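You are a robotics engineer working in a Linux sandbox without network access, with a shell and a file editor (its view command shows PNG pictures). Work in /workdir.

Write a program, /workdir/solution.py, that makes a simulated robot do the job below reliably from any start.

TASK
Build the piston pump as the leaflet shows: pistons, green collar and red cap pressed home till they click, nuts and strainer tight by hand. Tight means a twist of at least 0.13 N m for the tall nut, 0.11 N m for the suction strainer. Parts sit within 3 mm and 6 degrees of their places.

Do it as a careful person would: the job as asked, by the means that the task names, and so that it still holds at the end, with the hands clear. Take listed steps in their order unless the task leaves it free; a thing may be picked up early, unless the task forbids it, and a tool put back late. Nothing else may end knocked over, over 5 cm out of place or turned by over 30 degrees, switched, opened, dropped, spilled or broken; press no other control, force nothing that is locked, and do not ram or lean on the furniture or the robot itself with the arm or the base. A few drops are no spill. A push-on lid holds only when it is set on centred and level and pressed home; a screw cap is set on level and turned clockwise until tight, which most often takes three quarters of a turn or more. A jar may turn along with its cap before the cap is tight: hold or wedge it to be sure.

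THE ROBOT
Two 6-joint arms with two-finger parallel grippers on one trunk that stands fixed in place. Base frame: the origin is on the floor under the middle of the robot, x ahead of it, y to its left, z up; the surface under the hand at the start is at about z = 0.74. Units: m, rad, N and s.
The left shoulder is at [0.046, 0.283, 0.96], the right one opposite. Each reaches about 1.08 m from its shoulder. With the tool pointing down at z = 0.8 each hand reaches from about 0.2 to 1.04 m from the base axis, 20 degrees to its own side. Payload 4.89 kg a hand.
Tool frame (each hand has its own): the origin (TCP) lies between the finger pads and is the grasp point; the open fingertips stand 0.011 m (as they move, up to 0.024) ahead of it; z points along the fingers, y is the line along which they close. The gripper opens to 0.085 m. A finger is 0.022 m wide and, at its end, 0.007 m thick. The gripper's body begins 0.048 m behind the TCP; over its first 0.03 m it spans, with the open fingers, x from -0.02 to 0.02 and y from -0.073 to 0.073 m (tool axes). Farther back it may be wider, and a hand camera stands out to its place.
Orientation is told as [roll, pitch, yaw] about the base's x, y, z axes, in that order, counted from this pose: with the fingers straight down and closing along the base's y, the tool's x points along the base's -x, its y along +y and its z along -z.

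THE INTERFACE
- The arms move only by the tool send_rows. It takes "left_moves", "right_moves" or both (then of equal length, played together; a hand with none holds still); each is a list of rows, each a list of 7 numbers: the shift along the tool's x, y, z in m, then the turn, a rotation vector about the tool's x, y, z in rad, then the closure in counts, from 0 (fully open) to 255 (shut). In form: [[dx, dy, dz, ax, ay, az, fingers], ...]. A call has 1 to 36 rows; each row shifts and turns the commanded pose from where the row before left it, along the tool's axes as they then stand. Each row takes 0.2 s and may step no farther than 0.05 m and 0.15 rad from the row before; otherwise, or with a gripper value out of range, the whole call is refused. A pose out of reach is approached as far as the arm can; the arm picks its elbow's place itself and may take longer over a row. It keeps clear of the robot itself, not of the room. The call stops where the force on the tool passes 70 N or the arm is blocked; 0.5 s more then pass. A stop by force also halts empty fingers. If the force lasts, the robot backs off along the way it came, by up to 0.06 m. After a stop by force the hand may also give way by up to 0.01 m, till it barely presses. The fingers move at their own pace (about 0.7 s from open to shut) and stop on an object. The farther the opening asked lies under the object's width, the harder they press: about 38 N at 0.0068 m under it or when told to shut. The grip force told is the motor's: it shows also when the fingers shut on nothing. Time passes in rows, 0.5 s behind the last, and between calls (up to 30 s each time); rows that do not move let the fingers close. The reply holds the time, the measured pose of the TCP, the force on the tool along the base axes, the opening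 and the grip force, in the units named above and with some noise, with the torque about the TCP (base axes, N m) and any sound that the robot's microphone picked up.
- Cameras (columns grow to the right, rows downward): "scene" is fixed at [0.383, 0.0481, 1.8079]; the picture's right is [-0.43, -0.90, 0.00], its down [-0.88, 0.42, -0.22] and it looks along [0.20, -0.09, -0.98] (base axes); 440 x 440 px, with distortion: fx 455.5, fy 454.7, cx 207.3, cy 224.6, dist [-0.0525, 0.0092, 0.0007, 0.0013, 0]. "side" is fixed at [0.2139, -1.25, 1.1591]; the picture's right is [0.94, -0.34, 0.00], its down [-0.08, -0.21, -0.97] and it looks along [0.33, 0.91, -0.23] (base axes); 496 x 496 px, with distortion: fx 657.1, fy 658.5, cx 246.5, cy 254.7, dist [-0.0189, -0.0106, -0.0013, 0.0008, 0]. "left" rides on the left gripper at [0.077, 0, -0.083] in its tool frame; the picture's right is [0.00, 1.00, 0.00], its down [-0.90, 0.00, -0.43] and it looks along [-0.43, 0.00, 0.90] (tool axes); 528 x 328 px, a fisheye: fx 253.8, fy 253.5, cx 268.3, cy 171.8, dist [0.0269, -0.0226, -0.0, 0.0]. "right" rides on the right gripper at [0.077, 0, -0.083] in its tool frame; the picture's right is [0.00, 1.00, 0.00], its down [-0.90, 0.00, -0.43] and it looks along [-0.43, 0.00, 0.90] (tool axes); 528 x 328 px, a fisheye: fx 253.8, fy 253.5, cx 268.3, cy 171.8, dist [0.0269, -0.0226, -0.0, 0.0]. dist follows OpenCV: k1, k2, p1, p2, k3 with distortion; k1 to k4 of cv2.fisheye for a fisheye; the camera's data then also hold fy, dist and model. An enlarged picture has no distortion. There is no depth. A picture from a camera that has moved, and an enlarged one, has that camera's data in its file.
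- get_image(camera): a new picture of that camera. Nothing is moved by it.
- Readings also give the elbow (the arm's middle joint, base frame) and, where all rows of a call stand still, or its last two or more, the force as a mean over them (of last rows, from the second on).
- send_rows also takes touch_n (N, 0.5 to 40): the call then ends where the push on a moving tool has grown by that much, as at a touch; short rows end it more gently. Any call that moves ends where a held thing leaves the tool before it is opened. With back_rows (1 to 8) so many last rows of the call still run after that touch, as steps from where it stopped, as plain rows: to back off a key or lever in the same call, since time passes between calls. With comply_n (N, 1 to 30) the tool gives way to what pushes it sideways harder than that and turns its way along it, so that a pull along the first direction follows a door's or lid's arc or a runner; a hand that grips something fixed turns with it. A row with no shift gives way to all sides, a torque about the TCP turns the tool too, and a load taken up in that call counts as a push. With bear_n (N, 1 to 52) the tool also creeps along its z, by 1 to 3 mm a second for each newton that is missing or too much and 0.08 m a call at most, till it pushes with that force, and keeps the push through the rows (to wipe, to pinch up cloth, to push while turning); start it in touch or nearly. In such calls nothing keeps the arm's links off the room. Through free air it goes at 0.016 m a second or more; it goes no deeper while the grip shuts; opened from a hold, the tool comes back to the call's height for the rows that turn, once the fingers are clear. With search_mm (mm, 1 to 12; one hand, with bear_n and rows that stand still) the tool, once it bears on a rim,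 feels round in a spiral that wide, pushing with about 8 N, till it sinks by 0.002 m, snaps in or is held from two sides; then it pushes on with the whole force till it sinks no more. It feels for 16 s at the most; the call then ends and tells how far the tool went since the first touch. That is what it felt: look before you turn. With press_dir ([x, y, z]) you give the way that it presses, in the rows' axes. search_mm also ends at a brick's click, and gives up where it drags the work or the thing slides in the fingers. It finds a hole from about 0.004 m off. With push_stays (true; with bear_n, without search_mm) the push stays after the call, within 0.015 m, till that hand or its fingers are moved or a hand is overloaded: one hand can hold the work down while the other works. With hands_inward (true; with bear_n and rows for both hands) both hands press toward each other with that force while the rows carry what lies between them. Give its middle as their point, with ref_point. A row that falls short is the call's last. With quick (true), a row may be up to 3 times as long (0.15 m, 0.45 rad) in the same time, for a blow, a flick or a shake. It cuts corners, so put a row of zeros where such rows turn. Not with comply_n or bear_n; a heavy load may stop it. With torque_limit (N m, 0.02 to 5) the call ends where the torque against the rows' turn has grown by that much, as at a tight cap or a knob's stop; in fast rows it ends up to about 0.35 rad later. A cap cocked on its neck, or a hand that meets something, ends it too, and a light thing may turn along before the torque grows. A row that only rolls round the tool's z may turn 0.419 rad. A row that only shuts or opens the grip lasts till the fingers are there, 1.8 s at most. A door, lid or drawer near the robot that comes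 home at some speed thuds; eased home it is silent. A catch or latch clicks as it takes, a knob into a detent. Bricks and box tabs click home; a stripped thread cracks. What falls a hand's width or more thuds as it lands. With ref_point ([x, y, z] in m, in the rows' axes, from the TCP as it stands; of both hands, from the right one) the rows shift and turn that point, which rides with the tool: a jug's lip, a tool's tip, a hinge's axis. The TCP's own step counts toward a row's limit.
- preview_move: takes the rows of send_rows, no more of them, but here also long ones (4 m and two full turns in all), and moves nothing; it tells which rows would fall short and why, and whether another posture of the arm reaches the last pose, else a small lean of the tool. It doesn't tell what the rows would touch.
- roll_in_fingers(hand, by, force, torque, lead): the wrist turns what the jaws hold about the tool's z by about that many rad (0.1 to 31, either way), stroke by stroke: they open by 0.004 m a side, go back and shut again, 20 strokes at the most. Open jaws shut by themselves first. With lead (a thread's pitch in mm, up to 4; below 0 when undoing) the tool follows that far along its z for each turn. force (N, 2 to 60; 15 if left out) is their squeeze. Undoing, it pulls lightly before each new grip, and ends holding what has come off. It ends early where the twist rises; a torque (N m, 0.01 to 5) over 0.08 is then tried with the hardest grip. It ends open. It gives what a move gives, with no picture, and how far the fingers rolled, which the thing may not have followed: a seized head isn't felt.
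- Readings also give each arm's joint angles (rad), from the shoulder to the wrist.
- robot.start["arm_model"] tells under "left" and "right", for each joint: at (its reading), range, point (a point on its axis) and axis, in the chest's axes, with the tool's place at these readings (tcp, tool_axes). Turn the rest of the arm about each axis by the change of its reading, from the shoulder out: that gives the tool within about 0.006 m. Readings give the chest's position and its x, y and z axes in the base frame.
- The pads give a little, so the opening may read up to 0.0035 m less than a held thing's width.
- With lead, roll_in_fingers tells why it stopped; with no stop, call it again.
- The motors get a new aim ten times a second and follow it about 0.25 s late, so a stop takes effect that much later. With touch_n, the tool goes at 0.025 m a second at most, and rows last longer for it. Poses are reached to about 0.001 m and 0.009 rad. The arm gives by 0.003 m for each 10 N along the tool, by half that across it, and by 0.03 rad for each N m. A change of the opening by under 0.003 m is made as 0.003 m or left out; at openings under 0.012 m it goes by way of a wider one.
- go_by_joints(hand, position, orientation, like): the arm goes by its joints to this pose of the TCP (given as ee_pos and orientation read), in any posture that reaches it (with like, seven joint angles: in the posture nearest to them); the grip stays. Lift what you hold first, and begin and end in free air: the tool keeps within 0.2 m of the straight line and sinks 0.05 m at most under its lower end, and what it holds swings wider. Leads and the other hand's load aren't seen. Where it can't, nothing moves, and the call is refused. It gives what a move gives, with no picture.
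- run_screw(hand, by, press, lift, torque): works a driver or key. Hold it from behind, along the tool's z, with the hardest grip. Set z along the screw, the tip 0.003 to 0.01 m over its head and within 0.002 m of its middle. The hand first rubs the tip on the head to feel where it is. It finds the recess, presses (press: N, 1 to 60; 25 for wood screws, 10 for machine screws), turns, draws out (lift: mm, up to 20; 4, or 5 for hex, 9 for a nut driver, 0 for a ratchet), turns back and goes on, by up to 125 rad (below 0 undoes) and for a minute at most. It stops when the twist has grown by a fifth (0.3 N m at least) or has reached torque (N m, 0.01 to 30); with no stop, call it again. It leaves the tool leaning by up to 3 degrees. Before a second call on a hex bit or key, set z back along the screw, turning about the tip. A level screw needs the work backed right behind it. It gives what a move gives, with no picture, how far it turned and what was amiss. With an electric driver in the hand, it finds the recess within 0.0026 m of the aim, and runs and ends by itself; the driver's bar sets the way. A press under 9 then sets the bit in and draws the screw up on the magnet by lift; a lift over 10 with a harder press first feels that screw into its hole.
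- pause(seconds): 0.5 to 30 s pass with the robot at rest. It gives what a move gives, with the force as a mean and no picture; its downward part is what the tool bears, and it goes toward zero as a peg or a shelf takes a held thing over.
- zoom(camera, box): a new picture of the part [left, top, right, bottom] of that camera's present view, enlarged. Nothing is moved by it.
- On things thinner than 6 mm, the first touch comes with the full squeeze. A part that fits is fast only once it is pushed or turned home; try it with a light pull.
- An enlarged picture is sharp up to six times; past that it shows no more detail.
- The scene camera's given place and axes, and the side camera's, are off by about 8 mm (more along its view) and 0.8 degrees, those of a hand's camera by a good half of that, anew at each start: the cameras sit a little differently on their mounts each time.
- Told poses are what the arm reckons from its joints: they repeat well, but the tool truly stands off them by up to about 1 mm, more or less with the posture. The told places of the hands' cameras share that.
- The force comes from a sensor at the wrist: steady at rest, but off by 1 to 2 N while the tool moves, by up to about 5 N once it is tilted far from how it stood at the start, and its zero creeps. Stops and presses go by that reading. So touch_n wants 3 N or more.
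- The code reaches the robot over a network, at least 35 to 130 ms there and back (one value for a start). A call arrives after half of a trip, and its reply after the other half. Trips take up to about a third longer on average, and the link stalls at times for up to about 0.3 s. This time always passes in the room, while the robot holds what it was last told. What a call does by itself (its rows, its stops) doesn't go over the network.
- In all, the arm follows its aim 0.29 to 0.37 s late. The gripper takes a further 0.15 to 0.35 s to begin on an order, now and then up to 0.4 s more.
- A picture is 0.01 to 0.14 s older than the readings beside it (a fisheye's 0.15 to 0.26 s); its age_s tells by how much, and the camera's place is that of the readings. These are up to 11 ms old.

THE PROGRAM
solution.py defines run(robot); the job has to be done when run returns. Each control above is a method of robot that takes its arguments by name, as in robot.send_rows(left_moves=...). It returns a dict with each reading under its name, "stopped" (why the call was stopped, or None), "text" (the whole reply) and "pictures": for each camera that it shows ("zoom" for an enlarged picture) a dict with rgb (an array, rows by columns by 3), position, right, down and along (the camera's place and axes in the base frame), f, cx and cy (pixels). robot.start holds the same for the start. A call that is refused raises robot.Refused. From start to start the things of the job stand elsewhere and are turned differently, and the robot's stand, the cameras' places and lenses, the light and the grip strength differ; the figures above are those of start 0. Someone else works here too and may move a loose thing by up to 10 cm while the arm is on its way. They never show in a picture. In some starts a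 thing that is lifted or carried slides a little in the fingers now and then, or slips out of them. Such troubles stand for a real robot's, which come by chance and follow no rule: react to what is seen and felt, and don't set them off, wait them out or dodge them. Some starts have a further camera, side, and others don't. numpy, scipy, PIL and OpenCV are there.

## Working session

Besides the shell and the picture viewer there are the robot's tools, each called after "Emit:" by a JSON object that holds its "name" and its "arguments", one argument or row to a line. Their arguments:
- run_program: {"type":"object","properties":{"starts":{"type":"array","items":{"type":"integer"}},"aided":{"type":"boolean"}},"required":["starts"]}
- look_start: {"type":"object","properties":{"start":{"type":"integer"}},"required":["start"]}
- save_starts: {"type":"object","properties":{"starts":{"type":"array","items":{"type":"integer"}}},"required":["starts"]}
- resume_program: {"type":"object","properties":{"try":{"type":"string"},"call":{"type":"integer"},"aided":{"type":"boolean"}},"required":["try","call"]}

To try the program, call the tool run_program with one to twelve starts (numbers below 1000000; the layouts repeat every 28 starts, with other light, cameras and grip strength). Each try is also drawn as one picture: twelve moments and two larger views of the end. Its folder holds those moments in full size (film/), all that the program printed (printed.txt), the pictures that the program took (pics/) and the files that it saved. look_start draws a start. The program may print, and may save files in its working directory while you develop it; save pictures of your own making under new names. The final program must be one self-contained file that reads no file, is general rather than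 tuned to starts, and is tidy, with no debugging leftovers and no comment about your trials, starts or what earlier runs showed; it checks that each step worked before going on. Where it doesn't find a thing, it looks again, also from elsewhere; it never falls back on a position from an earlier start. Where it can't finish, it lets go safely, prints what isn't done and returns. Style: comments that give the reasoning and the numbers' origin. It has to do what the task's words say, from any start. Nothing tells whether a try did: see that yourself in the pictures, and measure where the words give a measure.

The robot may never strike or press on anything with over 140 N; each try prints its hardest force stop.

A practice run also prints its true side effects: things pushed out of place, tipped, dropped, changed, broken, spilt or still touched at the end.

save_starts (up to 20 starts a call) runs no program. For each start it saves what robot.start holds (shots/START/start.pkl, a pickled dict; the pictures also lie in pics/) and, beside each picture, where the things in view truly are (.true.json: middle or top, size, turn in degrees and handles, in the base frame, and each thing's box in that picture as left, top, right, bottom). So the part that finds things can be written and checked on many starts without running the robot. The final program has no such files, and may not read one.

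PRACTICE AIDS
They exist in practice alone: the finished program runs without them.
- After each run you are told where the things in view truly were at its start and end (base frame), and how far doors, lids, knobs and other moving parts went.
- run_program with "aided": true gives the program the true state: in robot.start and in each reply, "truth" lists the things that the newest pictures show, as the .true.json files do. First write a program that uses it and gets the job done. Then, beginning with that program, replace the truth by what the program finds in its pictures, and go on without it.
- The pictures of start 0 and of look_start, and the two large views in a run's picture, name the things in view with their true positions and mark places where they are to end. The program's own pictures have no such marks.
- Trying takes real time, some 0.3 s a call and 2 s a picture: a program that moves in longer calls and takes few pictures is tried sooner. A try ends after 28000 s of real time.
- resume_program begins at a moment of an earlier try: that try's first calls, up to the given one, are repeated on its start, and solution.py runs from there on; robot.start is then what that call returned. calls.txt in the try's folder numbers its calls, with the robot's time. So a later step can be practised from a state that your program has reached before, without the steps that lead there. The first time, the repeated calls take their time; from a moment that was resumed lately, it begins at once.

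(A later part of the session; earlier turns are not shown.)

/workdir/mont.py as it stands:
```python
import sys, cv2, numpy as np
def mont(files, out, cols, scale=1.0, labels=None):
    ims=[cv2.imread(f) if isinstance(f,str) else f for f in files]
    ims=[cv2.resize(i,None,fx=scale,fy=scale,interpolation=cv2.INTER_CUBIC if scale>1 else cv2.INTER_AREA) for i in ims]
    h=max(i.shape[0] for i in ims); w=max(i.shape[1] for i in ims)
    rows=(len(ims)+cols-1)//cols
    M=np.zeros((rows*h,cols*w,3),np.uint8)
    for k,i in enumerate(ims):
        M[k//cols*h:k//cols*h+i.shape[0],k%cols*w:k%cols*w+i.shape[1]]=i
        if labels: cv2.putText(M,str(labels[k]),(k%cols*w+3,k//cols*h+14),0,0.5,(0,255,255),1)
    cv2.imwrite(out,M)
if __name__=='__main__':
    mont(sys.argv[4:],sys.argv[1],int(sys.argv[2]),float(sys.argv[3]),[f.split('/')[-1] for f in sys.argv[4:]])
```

View /workdir/v/a.png

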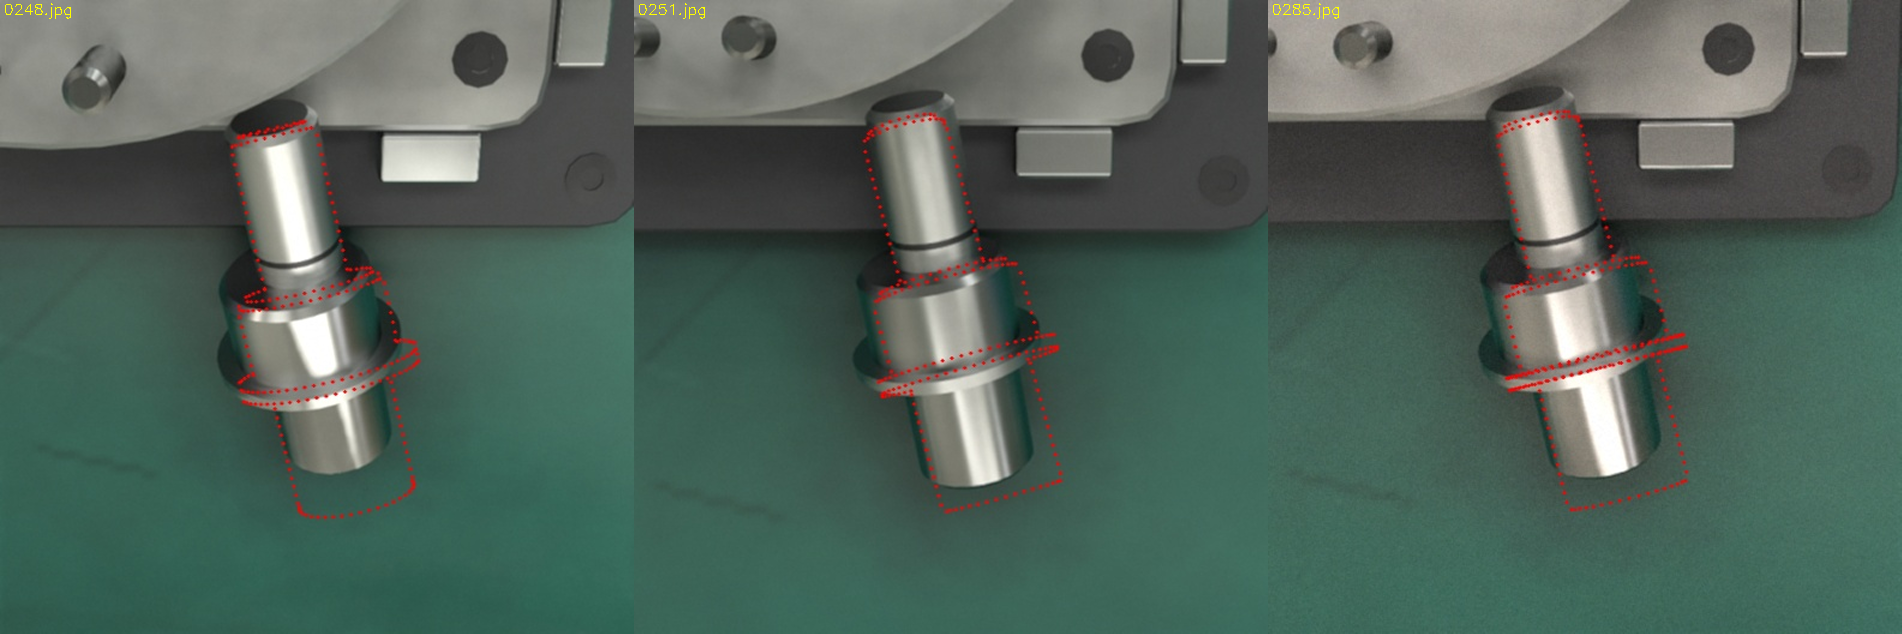

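```bash
cd /workdir && awk '/DROPPED camshaft/{f=1} f' runs/028_start30/log.txt | grep -vE "^[0-9]+ (zoom|pause)" | cut -c1-200 | head -24; echo ...; awk '/STRAY@\[577/{f=1} f' runs/028_start30/log.txt | grep -vE "^[0-9]+ (zoom|pause)" | cut -c1-220 | head -50
```

```text
#### DROPPED camshaft [114.  62. 136.]
PRINT Attempt 1: test drop.
241  right=3 c=255 | t452 at[115.2  60.4 133.9  37.6  25.6  -0.2] err[0.  0.1 0.3] F[ 1.6 -1.3  0.3] Tq[ 0.17  0.18 -0.14] w0.0 f28.3 || 
242  right=12 c=255 | t455 at[ 60.7  60.8 318.3  -0.2   0.2   0. ] err[-0.4  0.2  0.8] F[ 0.5  0.3 -0.1] Tq[-0.04  0.08 -0.02] w0.0 f28.6 || 
243  right=1 c=0 | t456 at[ 60.8  60.8 318.   -0.2  -0.1   0. ] err[-0.2  0.2  0.3] F[0.9 0.1 0.3] Tq[-0.03  0.14  0.  ] w84.8 f0.1 || 
   <survey> (array([114.,  62.]), [('camshaft', np.float64(0.6), array([104.,  39.,  17.]), 105), ('camshaft', np.float64(0.5), array([223., -16.,  17.]), 105)])
   <plan> ('camshaft', None, None, None)
246  right=8 c=0 | t463 at[104.5  37.1 112.6  -0.2  -0.1   0. ] err[-0.2 -0.3  0.2] F[1.  0.7 0.3] Tq[-0.1   0.15  0.  ] w84.8 f0.2 || 
   fit@248 camshaft q 0.29 in housing [ 135.    44.3   23.    13.6   75.3 -180. ] tilt 105
249  right=4 c=0 | t468 at[112.7  37.3 161.5  -0.2  15.3   0. ] err[-0.6  0.   0.9] F[ 0.2 -0.5 -0.4] Tq[ 0.04  0.04 -0.04] w84.8 f0.0 || 
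   fit@251 camshaft q 0.27 in housing [133.3  45.6  23.   15.6  75.3 180. ] tilt 105
252  right=6 c=0 | t472 at[ 60.4  37.6 318.1  -0.3   0.    0.2] err[-0.6  0.   0.6] F[ 0.1  0.4 -0.4] Tq[-0.08  0.02  0.  ] w84.8 f0.0 || 
   <survey> (array([104.,  39.]), [('camshaft', np.float64(0.6), array([104.,  37.,  17.]), 105), ('camshaft', np.float64(0.5), array([222., -16.,  17.]), 105)])
   <plan> ('camshaft', 'right', array([ 8.27, 25.  ,  0.  ]), array([ 181.64,  166.9 ,   20.02,    0.  ,   90.  , -119.64]))
255  right=8 c=0 | t480 at[105.6  34.8 111.8   7.7   0.2   0. ] err[ 0.5 -0.1 -0.6] F[0.4 0.7 1. ] Tq[-0.12  0.05  0.02] w84.8 f0.2 || 
   fit@257 camshaft q 0.32 in housing [  72.2   35.9   23.  -176.2   75.3 -180. ] tilt 105
258  right=6 c=0 | t485 at[113.8  34.9 160.5  -0.2  15.2  -0.2] err[ 0.1  0.1 -0.1] F[ 0.7 -0.1 -0.1] Tq[ 0.    0.08 -0.01] w84.8 f0.1 || 
   fit@260 camshaft q 0.32 in housing [134.4  44.9  23.   12.2  75.3 180. ] tilt 105
261  right=6 c=0 | t489 at[ 60.9  35.3 317.7  -0.2   0.    0.1] err[-0.1  0.2  0.2] F[ 0.2  0.6 -0.4] Tq[-0.1   0.02  0.  ] w84.8 f0.1 || 
   <survey> (array([104.,  37.]), [('camshaft', np.float64(0.57), array([104.,  37.,  17.]), 105), ('camshaft', np.float64(0.52), array([222., -15.,  17.]), 105)])
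264  right=8 c=0 | t496 at[105.9  34.5 112.2  -0.2   0.1   0. ] err[ 0.5 -0.2 -0.2] F[0.4 0.5 0.3] Tq[-0.08  0.07  0.01] w84.8 f0.0 || 
   fit@266 camshaft q 0.31 in housing [  72.2   35.4   23.  -175.1   75.3 -180. ] tilt 105
267  right=4 c=0 | t500 at[114.1  34.2 160.8  -0.2  15.6  -0.2] err[ 0.1 -0.4  0.2] F[ 0.6 -1.2 -0.1] Tq[ 0.14  0.07 -0.05] w84.8 f0.1 || 
   fit@269 camshaft q 0.32 in housing [  72.7   36.8   23.  -176.8   75.3 -180. ] tilt 105
...
   STRAY@[577, 580, 583] camshaft 71s q 0.82 middle [99.9 36.9 17.4] tilt 78
   <plan> ('camshaft', 'left', array([11.62,  0.  , -2.41]), array([ 192.48,   28.54,   17.5 , -120.36,    0.  ,   90.  ]))
584  left=1 c=189 | t1130 at[ 86.4   4.6 177.3  79.5  -2.4  -0.1] err[ 0.4 -0.1  0.4] F[ 0.8 -0.5  1.4] Tq[ 0.04  0.14 -0.01] w22.4 f0.1 || 
585  left=17 c=189 | t1134 at[80.4 34.6 61.4 11.6  0.  -2.5] err[-0.2  0.3 -0. ] F[ 0.4 -0.7  1. ] Tq[ 0.08  0.06 -0.01] w22.4 f0.1 || 
586  left=1 c=189 | t1135 at[80.5 34.6 61.7 11.6  0.  -2.5] err[-0.1  0.3  0.3] F[ 0.7 -0.7  1.1] Tq[0.08 0.1  0.  ] w22.4 f0.1 || 
587  left=7 touch_n=5.0 c=189 | t1137 at[80.5 33.3 42.1 11.   0.  -2.5] err[-0.3 -0.2  0.1] F[ 0.3 -1.1  1.2] Tq[ 0.17  0.04 -0.01] w22.4 f0.1 || 
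588  left=1 c=255 | t1138 at[80.5 33.3 42.1 11.   0.  -2.5] err[-0.3 -0.2  0.1] F[ 0.3 -1.4  1.2] Tq[ 0.16  0.   -0.02] w14.0 f36.2 || 
   <grasp> ('camshaft', array([ 51.21,   0.25, -31.16, -89.79,   0.11,  78.27]))
589  left=20 c=255 | t1143 at[143.9  56.4  58.1 -30.5 -11.8  -0.1] err[ 0.2 -0.7  0.5] F[ 0.6 -1.3 -0.3] Tq[0.21 0.17 0.02] w14.0 f35.9 || 
590  left=11 touch_n=5.0 c=255 | t1146 at[142.5  56.9  35.1 -30.4 -11.7  -0.1] err[-1.2 -0.2  7.5] F[ 0.5 -1.5  0.1] Tq[0.24 0.16 0.03] w14.0 f35.8 || stopped in row 11 (left hand): the force on the tool changed by as mu
591  left=1 c=192 | t1147 at[143.4  57.   35.3 -30.4 -11.7  -0.1] err[0.9 0.1 0.2] F[ 0.7 -1.2  1.3] Tq[0.19 0.12 0.03] w21.2 f0.0 || 
592  left=1 c=192 | t1148 at[139.3  59.1  53.7 -30.4 -11.7  -0.1] err[ 0.1  0.2 -0.4] F[ 0.6 -1.   1.3] Tq[0.16 0.1  0.02] w21.2 f0.1 || 
   <plan> ('camshaft', 'left', array([-30., -28.,  -0.]), array([165.82, 194.71,   0.  , -30.36,   0.  ,   0.  ]))
593  left=7 c=192 | t1150 at[165.5  44.4 114.4 -30.4   0.1  -0.1] err[ 0.6 -0.3  1.4] F[ 0.4 -1.2  1.3] Tq[ 0.15  0.07 -0.01] w21.2 f0.1 || 
594  left=1 c=0 | t1152 at[165.5  44.4 114.  -30.4   0.1  -0.1] err[ 0.3 -0.2  0.3] F[ 0.8 -1.2  1.3] Tq[ 0.16  0.1  -0.02] w85.2 f0.1 || 
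   fit@596 camshaft q 0.48 in housing [ 188.7   28.7   23.   -28.    75.3 -180. ] tilt 105
597  left=10 c=0 | t1157 at[131.6  78.  163.1  -0.6  15.3  -0. ] err[ 1.2 -0.4 -0.1] F[ 0.2 -1.1  0. ] Tq[ 0.11  0.01 -0.07] w85.2 f0.1 || 
   fit@599 camshaft q 0.55 in housing [188.9  28.9  23.  -28.6  75.3 180. ] tilt 105
600  left=25 c=0 | t1166 at[-180.3  717.5  312.6   -0.6    0.     0.2] err[0.6 0.6 1.1] F[ 1.1 -1.4  0.9] Tq[ 0.19  0.13 -0.02] w85.2 f0.0 || 
601  right=17 c=0 | t1170 at[ 59.9  45.1 316.9  -0.2   0.   -0.1] err[-1.1  1.2 -0.6] F[ 0.8 -0.3 -0.7] Tq[0.   0.14 0.  ] w84.8 f0.1 || 
   <survey> (array([165.,  46.]), [('camshaft', np.float64(0.63), array([161.,  47.,  17.]), 105), ('camshaft', np.float64(0.49), array([222., -15.,  17.]), 105)])
   <plan> ('camshaft', 'right', array([-30.51, -28.  ,   0.  ]), array([ 46.01, 225.47,   2.52, 119.64,   0.  ,   0.  ]))
604  right=8 c=0 | t1176 at[160.7  45.  112.8 -30.8   0.1  -0.1] err[-1.1  0.6  0.4] F[ 1.   0.2 -0.2] Tq[-0.07  0.17 -0.01] w84.8 f0.0 || 
   fit@606 camshaft q 0.42 in housing [188.4  29.   23.  -27.8  75.3 180. ] tilt 105
607  right=10 c=0 | t1181 at[169.9  44.8 160.   -0.1  15.5   0. ] err[-0.5  0.6 -0.6] F[ 0.9 -1.1 -0.9] Tq[ 0.09  0.16 -0.07] w84.8 f0.0 || 
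   fit@609 camshaft q 0.41 in housing [188.6  28.5  23.  -28.8  75.3 180. ] tilt 105
610  right=7 c=0 | t1186 at[ 60.5  45.  316.8  -0.2   0.2   0.1] err[-0.5  0.2 -0.7] F[ 0.9  0.  -0.5] Tq[-0.05  0.15 -0.01] w84.8 f0.0 || 
   <survey> (array([161.,  47.]), [('camshaft', np.float64(0.6), array([162.,  49.,  17.]), 105), ('camshaft', np.float64(0.52), array([222., -15.,  17.]), 105)])
   <plan> ('camshaft', 'right', array([-25.4, -28. ,   0. ]), array([ 46.01, 225.47,   2.52, 119.64,   0.  ,   0.  ]))
613  right=9 c=0 | t1193 at[163.1  47.1 113.  -25.4  -0.3  -0.1] err[0.1 0.2 0.6] F[1.9 0.2 0. ] Tq[-0.07  0.28  0.01] w84.8 f0.2 || 
   fit@615 camshaft q 0.45 in housing [188.3  28.8  23.  -29.3  75.3 180. ] tilt 105
616  right=9 c=0 | t1198 at[171.6  46.8 161.1  -0.5  15.4  -0.1] err[0.  0.1 0.5] F[ 0.3  0.1 -0.4] Tq[-0.06  0.05 -0.02] w84.8 f0.0 || 
   fit@618 camshaft q 0.47 in housing [ 187.7   27.9   23.   -30.2   75.3 -180. ] tilt 105
619  right=7 c=0 | t1203 at[ 60.9  46.8 317.4  -0.1   0.    0. ] err[-0.1 -0.5 -0.1] F[ 1.1  0.4 -0.7] Tq[-0.09  0.17  0.  ] w84.8 f0.1 || 
   <survey> (array([162.,  49.]), [('camshaft', np.float64(0.57), array([160.,  46.,  17.]), 105), ('camshaft', np.float64(0.52), array([222., -15.,  17.]), 105)])
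622  right=8 c=0 | t1209 at[161.3  43.7 113.   -0.1   0.    0. ] err[0.4 0.1 0.6] F[ 0.9  0.4 -0.4] Tq[-0.1   0.14  0.  ] w84.8 f0.0 || 
   fit@624 camshaft q 0.51 in housing [ 188.    28.5   23.   -28.7   75.3 -180. ] tilt 105
625  right=4 c=0 | t1213 at[169.1  43.1 161.8  -0.1  15.2   0.1] err[-0.4 -0.3  1.2] F[ 1.  -1.  -0.3] Tq[ 0.08  0.16 -0.05] w84.8 f0.1 || 
   fit@627 camshaft q 0.42 in housing [188.3  28.   23.  -28.3  75.3 180. ] tilt 105
628  right=4 c=0 | t1218 at[222.9 -17.2 112.6  -0.    0.   -0.1] err[-0.2  0.5  0.2] F[0.3 0.4 0.2] Tq[-0.11  0.07  0.  ] w84.8 f0.0 || 
   fit@630 camshaft q 0.22 in housing [ 224.9  -12.8   -0.  -122.9    0.     0. ] tilt 0
631  right=3 c=0 | t1222 at[231.4 -17.7 159.9  -0.6  15.5  -0.1] err[-0.3  0.1 -0.7] F[ 0.7 -0.7 -1.2] Tq[ 0.04  0.15 -0.03] w84.8 f0.1 || 
   fit@633 camshaft q 0.33 in housing [ 259.4  -25.3   23.    -2.4   75.3 -180. ] tilt 105
634  right=22 c=0 | t1230 at[-185.9 -385.5  308.8   -0.2    0.    -0.1] err[ 0.2 -0.4 -0.2] F[ 1.1  0.3 -0.8] Tq[-0.09  0.18 -0.01] w84.8 f0.0 || 
635  left=23 c=0 | t1235 at[ 60.8  80.  319.4  -0.5   0.1   0. ] err[ 0.3  0.4 -0.6] F[ 0.6 -0.7  0.9] Tq[ 0.09  0.07 -0.02] w85.2 f0.0 || 
   <survey> (array([100,  80]), [('camshaft', np.float64(0.66), array([162.,  45.,  15.]), 105), ('camshaft', np.float64(0.48), array([206., -24.,  15.]), 105)])
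   arrivals@637 vs 47 [array([210., 429.]), array([412., 107.])]
   <plan> ('camshaft', 'left', array([-29.68, -28.  ,  -0.  ]), array([ 165.82,  194.71,    0.  , -120.36,    0.  ,    0.  ]))
638  left=9 c=0 | t1242 at[162.6  44.2 112.6 -30.    0.1   0.1] err[0.3 0.2 0.2] F[ 0.1 -1.4  1.2] Tq[0.18 0.   0.  ] w85.2 f0.0 || 
   fit@640 camshaft q 0.48 in housing [188.4  28.6  23.  -28.2  75.3 180. ] tilt 105
```

```bash
cd /workdir && awk '/DROPPED red cap/{f=1} /Attempt 4: the suction/{exit} f' runs/028_start37/log.txt | grep -vE "^[0-9]+ (zoom|pause)" | grep -E "^ |PRINT|####|touch_n|c=255" | cut -c1-230 | head -80
```

```text
#### DROPPED red cap [ -68. -110.  137.]
PRINT Attempt 1: test drop.
131  right=3 c=255 | t278 at[ -68.8 -107.7  135.3   -0.    -9.2   -0.1] err[ 0.6  0.3 -0.5] F[ 0.5 -1.8  0.1] Tq[0.26 0.08 0.03] w0.0 f24.3 || 
132  right=7 c=255 | t280 at[ -76.3 -106.6  318.5   -0.     0.2   -0.3] err[ 0.5  1.1 -0. ] F[ 0.7  0.  -0.2] Tq[-0.01  0.13 -0.01] w0.0 f24.3 || 
   <survey> (array([ -68., -110.]), [('red cap', np.float64(0.93), array([-103., -194.,    9.]), 0)])
   <plan> ('red cap', 'right', array([ 0., -0., -0.]), None)
   fit@138 red cap q 0.90 in housing [-103.9 -190.8    0.    -0.    -0.    -0. ] tilt 0
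   <plan> ('red cap', 'right', array([ 0., -0., -0.]), None)
144  right=6 touch_n=5.0 c=171 | t297 at[-103.9 -190.9   28.1   -0.    -0.1   -0.2] err[ 0.  -0.1 -0.3] F[0.2 0.2 0.1] Tq[-0.02  0.03  0.  ] w27.6 f0.0 || 
145  right=1 c=255 | t298 at[-104.  -190.9   28.1   -0.    -0.1   -0.2] err[-0.1 -0.1 -0.3] F[0.1 0.3 0.3] Tq[-0.05  0.03  0.  ] w19.5 f30.7 || 
   <grasp> ('red cap', array([ -0.06,   0.11, -28.05,   0.  ,   0.11,   0.23]))
#### READY red cap 36 s
146  right=3 c=255 | t300 at[-104.  -190.9   28.1   -0.    -0.1   -0.2] err[-0.1 -0.1 -0.3] F[0.  0.4 0.3] Tq[-0.05  0.01  0.  ] w19.5 f30.1 || 
147  right=1 c=255 | t301 at[-103.6 -191.    44.5   -0.    -0.1   -0.2] err[ 0.3 -0.2  0.1] F[0.6 0.  1.2] Tq[-0.01  0.1  -0.02] w19.5 f30.8 || 
148  right=7 c=255 | t303 at[-114.7 -232.9   47.3   -0.     0.     0. ] err[ 0.3  0.2 -0.8] F[0.1 0.3 0.8] Tq[-0.05  0.02  0.  ] w19.5 f30.9 || 
149  right=10 touch_n=5.0 c=255 | t305 at[-115.  -232.7   28.2   -0.     0.     0. ] err[-0.   0.4 10.1] F[ 0.4 -0.5  2.1] Tq[0.08 0.09 0.  ] w19.5 f31.1 || stopped in row 9 (right hand): the force on the tool changed by as much a
   <plan> ('suction strainer', 'right', array([ 0., -0., -0.]), None)
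   fit@155 suction strainer q 0.87 in housing [ -94.5 -292.2    0.    -0.     0.     0. ] tilt 0
   <plan> ('suction strainer', 'right', array([0., 0., 0.]), None)
161  right=8 touch_n=5.0 c=131 | t322 at[ -94.5 -292.1   44.7   -0.     0.     0.1] err[0.  0.2 0.2] F[-0.5 -0.5  1.4] Tq[ 0.07 -0.06  0.  ] w41.7 f0.1 || 
162  right=1 c=255 | t323 at[ -94.5 -292.1   44.9   -0.     0.     0. ] err[0.  0.2 0.4] F[-0.6 -0.2  1.9] Tq[ 0.   -0.03  0.  ] w33.6 f30.8 || 
   <grasp> ('suction strainer', array([ -0.01,  -0.04, -44.65,  -0.  ,   0.  ,  -0.06]))
163  right=3 c=255 | t324 at[ -94.8 -292.4  119.9   -0.     0.     0.1] err[-0.3 -0.1 -0.4] F[-0.7 -0.5 -0.2] Tq[ 0.07 -0.1  -0.02] w33.6 f30.9 || 
165  right=1 c=255 | t329 at[ -40.2 -121.6  120.7    0.3  -14.3   -0. ] err[-0.  -0.1  0.4] F[-0.6 -2.4 -0.4] Tq[ 0.34 -0.09  0.06] w0.0 f24.6 || 
#### DROPPED suction strainer [ -39. -124.  122.]
PRINT Attempt 1: test drop.
166  right=3 c=255 | t330 at[ -40.2 -121.6  120.7    0.3  -14.3   -0. ] err[-0.  -0.1  0.4] F[-0.9 -2.3 -0.1] Tq[ 0.34 -0.11  0.06] w0.0 f24.5 || 
167  right=8 c=255 | t333 at[ -48.5 -121.8  319.     0.3   -0.1    0.2] err[-0.3 -0.2  0.5] F[-0.1 -0.3  1. ] Tq[ 0.03  0.   -0.01] w0.0 f24.7 || 
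   <survey> (array([ -39., -124.]), [])
   <survey> (array([-110, -170]), [('suction strainer', np.float64(0.5), array([  61., -126.,   18.]), 90)])
   fit@176 suction strainer q 0.15 in housing [  57.9 -142.3   16.7    0.    90.   -84.8] tilt 90
   fit@179 suction strainer NONE
   arrivals@173 vs 57 []
   <survey> (array([0, 0]), [])
   arrivals@182 vs 66 [array([260., 293.])]
   STRAY@[185, 188, 191] suction strainer 28s NONE
   <survey> (array([ 100, -170]), [('suction strainer', np.float64(0.71), array([ 274., -223.,   18.]), 90)])
   arrivals@194 vs 54 []
   <plan> ('suction strainer', 'right', array([ 96.02, -26.97, -16.88]), array([  36.92, -355.19,    1.51, -134.8 ,    0.  ,    0.  ]))
   fit@197 suction strainer q 0.62 in housing [ 280.9 -234.6   16.7    0.    90.   -93.4] tilt 90
   <plan> ('suction strainer', 'right', array([  3.45, -28.  ,  -0.  ]), array([ 216.48, -223.33,   18.51,    0.  ,   90.  ,  -90.2 ]))
203  right=10 touch_n=5.0 c=119 | t418 at[ 271.3 -217.    32.3    3.6  -28.    -0.1] err[-0.4 -0.7  0.6] F[-1.4 -4.   2.3] Tq[ 0.58 -0.01  0.28] w45.6 f0.5 || 
204  right=1 c=255 | t420 at[ 271.7 -216.8   31.3    3.6  -28.     0. ] err[-0.  -0.5 -0.4] F[-0.9 -4.4  0.9] Tq[ 0.58 -0.04  0.27] w0.0 f21.9 || 
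PRINT Attempt 2: the suction strainer is not in the fingers as it should be.
205  right=3 c=255 | t421 at[ 271.7 -216.7   31.4    3.6  -28.     0. ] err[0.  0.1 0.1] F[-1.4 -4.   0.6] Tq[ 0.53 -0.11  0.24] w0.0 f22.1 || 
206  right=1 c=255 | t422 at[ 258.5 -217.3   57.3    3.3  -28.    -0.1] err[ 0.3 -0.2 -0. ] F[-0.2 -4.9  0.4] Tq[0.65 0.02 0.3 ] w0.0 f22.5 || 
207  right=13 c=255 | t425 at[  59.5 -216.7  319.2   -0.1    0.     0.1] err[0.2 0.1 0.7] F[ 1.  -0.8 -0.2] Tq[ 0.11  0.16 -0.01] w0.0 f22.7 || 
   <survey> (array([ 272., -219.]), [('suction strainer', np.float64(0.71), array([ 311., -218.,   18.]), 90), ('suction strainer', np.float64(0.54), array([ 319., -377.,   18.]), 90), ('suction strainer', np.float64(0.51), array(
   <plan> ('suction strainer', 'right', array([  6.06, -28.  ,  -0.  ]), array([ 276.55, -245.63,   18.51,    0.  ,   90.  ,   89.8 ]))
   fit@213 suction strainer q 0.38 in housing [ 316.7 -231.6   16.7    0.    90.   -95. ] tilt 90
   <survey> (array([ 311., -218.]), [('suction strainer', np.float64(0.67), array([ 320., -217.,   18.]), 90), ('suction strainer', np.float64(0.54), array([ 319., -377.,   18.]), 90), ('suction strainer', np.float64(0.51), array(
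   <plan> ('suction strainer', None, None, None)
   fit@219 suction strainer q 0.49 in housing [ 319.1 -192.3   16.7    0.    90.    75.6] tilt 90
   <survey> (array([ 320., -217.]), [('suction strainer', np.float64(0.66), array([ 317., -217.,   18.]), 90), ('suction strainer', np.float64(0.57), array([ 313., -180.,   18.]), 90), ('suction strainer', np.float64(0.54), array(
   <plan> ('suction strainer', None, None, None)
   fit@225 suction strainer q 0.48 in housing [ 318.4 -192.6   16.7    0.    90.    75.6] tilt 90
   <survey> (array([ 317., -217.]), [('suction strainer', np.float64(0.59), array([ 385., -239.,   18.]), 90), ('suction strainer', np.float64(0.57), array([ 313., -180.,   18.]), 90), ('suction strainer', np.float64(0.54), array(
   <plan> ('suction strainer', None, None, None)
   fit@231 suction strainer NONE
   <survey> (array([ 385., -239.]), [('suction strainer', np.float64(0.69), array([ 325., -215.,   18.]), 90), ('suction strainer', np.float64(0.64), array([ 311., -179.,   18.]), 90), ('suction strainer', np.float64(0.54), array(
   <plan> ('suction strainer', None, None, None)
   fit@237 suction strainer q 0.39 in housing [ 316.1 -231.4   16.7    0.    90.   -94.2] tilt 90
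   <plan> ('suction strainer', 'right', array([  8.73, -28.  ,  -0.  ]), array([ 216.37, -193.33,   18.51,    0.  ,   90.  ,  -90.2 ]))
   fit@240 suction strainer q 0.46 in housing [ 310.1 -195.8   16.7    0.    90.   -94.5] tilt 90
   <survey> (array([ 311., -179.]), [('suction strainer', np.float64(0.54), array([ 319., -377.,   18.]), 90), ('suction strainer', np.float64(0.51), array([300., -54.,  18.]), 90), ('suction strainer', np.float64(0.51), array([ 4
   fit@246 suction strainer NONE
   fit@249 suction strainer q 0.43 in housing [ 310.2  -67.    16.7    0.    90.  -100.6] tilt 90
   fit@252 suction strainer NONE
   fit@255 suction strainer q 0.36 in housing [ 308.4 -163.2   37.5  180.    -0.  -180. ] tilt 180
   fit@258 suction strainer q 0.45 in housing [ 304.1 -232.1   16.7    0.    90.    77.8] tilt 90
   <survey> (array([ 100, -170]), [])
   arrivals@261 vs 54 []
   <survey> (array([ 100, -430]), [])
   arrivals@264 vs 60 []
   <survey> (array([100,  80]), [('suction strainer', np.float64(0.5), array([265., -87.,  17.]), 90)])
   fit@272 suction strainer q 0.51 in housing [ 278.3 -105.4   16.7    0.    90.   -97.6] tilt 90
   arrivals@268 vs 47 []
   <survey> (array([0, 0]), [])
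   arrivals@275 vs 66 [array([260., 294.])]
   STRAY@[278, 281, 284] suction strainer 26s NONE
```

```bash
cd /workdir && awk '/DROPPED camshaft/{f=1} f' runs/028_start37/log.txt | grep -E "^ |PRINT|####" | cut -c1-200 | head -12;  awk '/DROPPED camshaft/{f=1} f' runs/028_start37/log.txt | grep -m3 zoom; python3 mont.py v/a.png 3 1.2 runs/028_start30/fits/0{596,606,624}.jpg $(awk '/DROPPED camshaft/{f=1} f' runs/028_start37/log.txt | grep -m3 zoom | awk '{printf "runs/028_start37/fits/%04d.jpg ",$1}')
```

```text
#### DROPPED camshaft [-85. -99. 138.]
PRINT Attempt 1: test drop.
   <survey> (array([-85., -99.]), [('suction strainer', np.float64(0.72), array([-133., -161.,   20.]), 180), ('suction strainer', np.float64(0.49), array([ 319., -178.,   18.]), 90), ('suction strain
   <survey> (array([-110, -170]), [])
   arrivals@506 vs 57 []
   <survey> (array([0, 0]), [])
   arrivals@509 vs 66 []
   <survey> (array([-110,   80]), [])
   arrivals@513 vs 50 []
   <survey> (array([ 100, -170]), [])
   arrivals@517 vs 54 [array([502.,  35.]), array([432., 182.])]
   STRAY@[520, 523, 526] camshaft 81s NONE
503 zoom camera=right box=[167, 12, 374, 218] EXTRA [('2.08 times; it has an f, cx and cy of its own', '')]
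506 zoom camera=right box=[166, 12, 373, 219] EXTRA [('2.08 times; it has an f, cx and cy of its own', '')]
509 zoom camera=right box=[167, 12, 374, 219] EXTRA [('2.08 times; it has an f, cx and cy of its own', '')]
```

View /workdir/v/a.png

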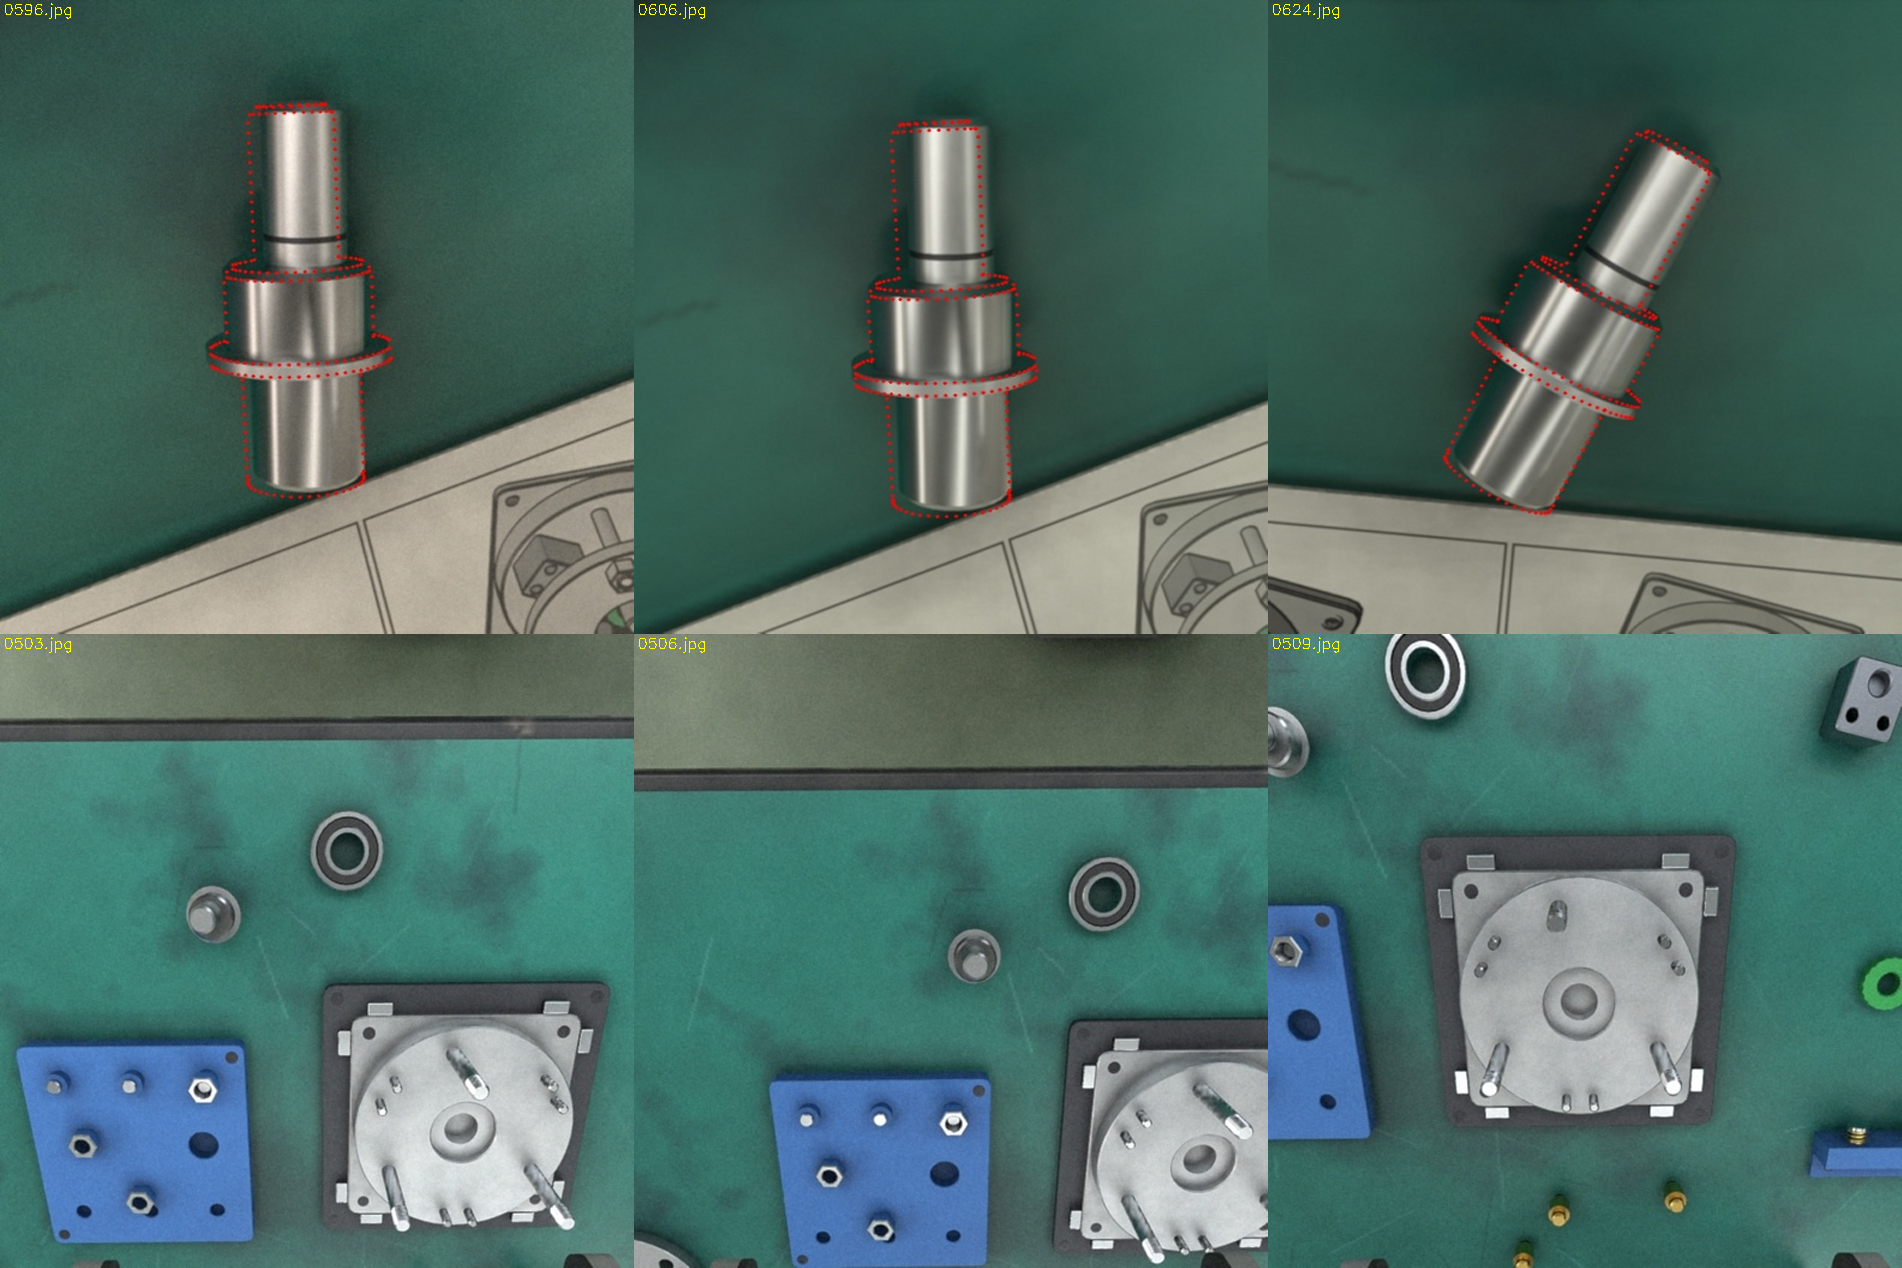

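```bash
cd /workdir && ls runs/028_start37/fits/0{17,19,20,21}*.jpg; python3 mont.py v/a.png 4 0.9 runs/028_start37/fits/0{170,173,176,194,197,202,213,219}.jpg
```

```text
runs/028_start37/fits/0170.jpg
runs/028_start37/fits/0173.jpg
runs/028_start37/fits/0176.jpg
runs/028_start37/fits/0179.jpg
runs/028_start37/fits/0191.jpg
runs/028_start37/fits/0194.jpg
runs/028_start37/fits/0197.jpg
runs/028_start37/fits/0202.jpg
runs/028_start37/fits/0210.jpg
runs/028_start37/fits/0213.jpg
runs/028_start37/fits/0216.jpg
runs/028_start37/fits/0219.jpg
```

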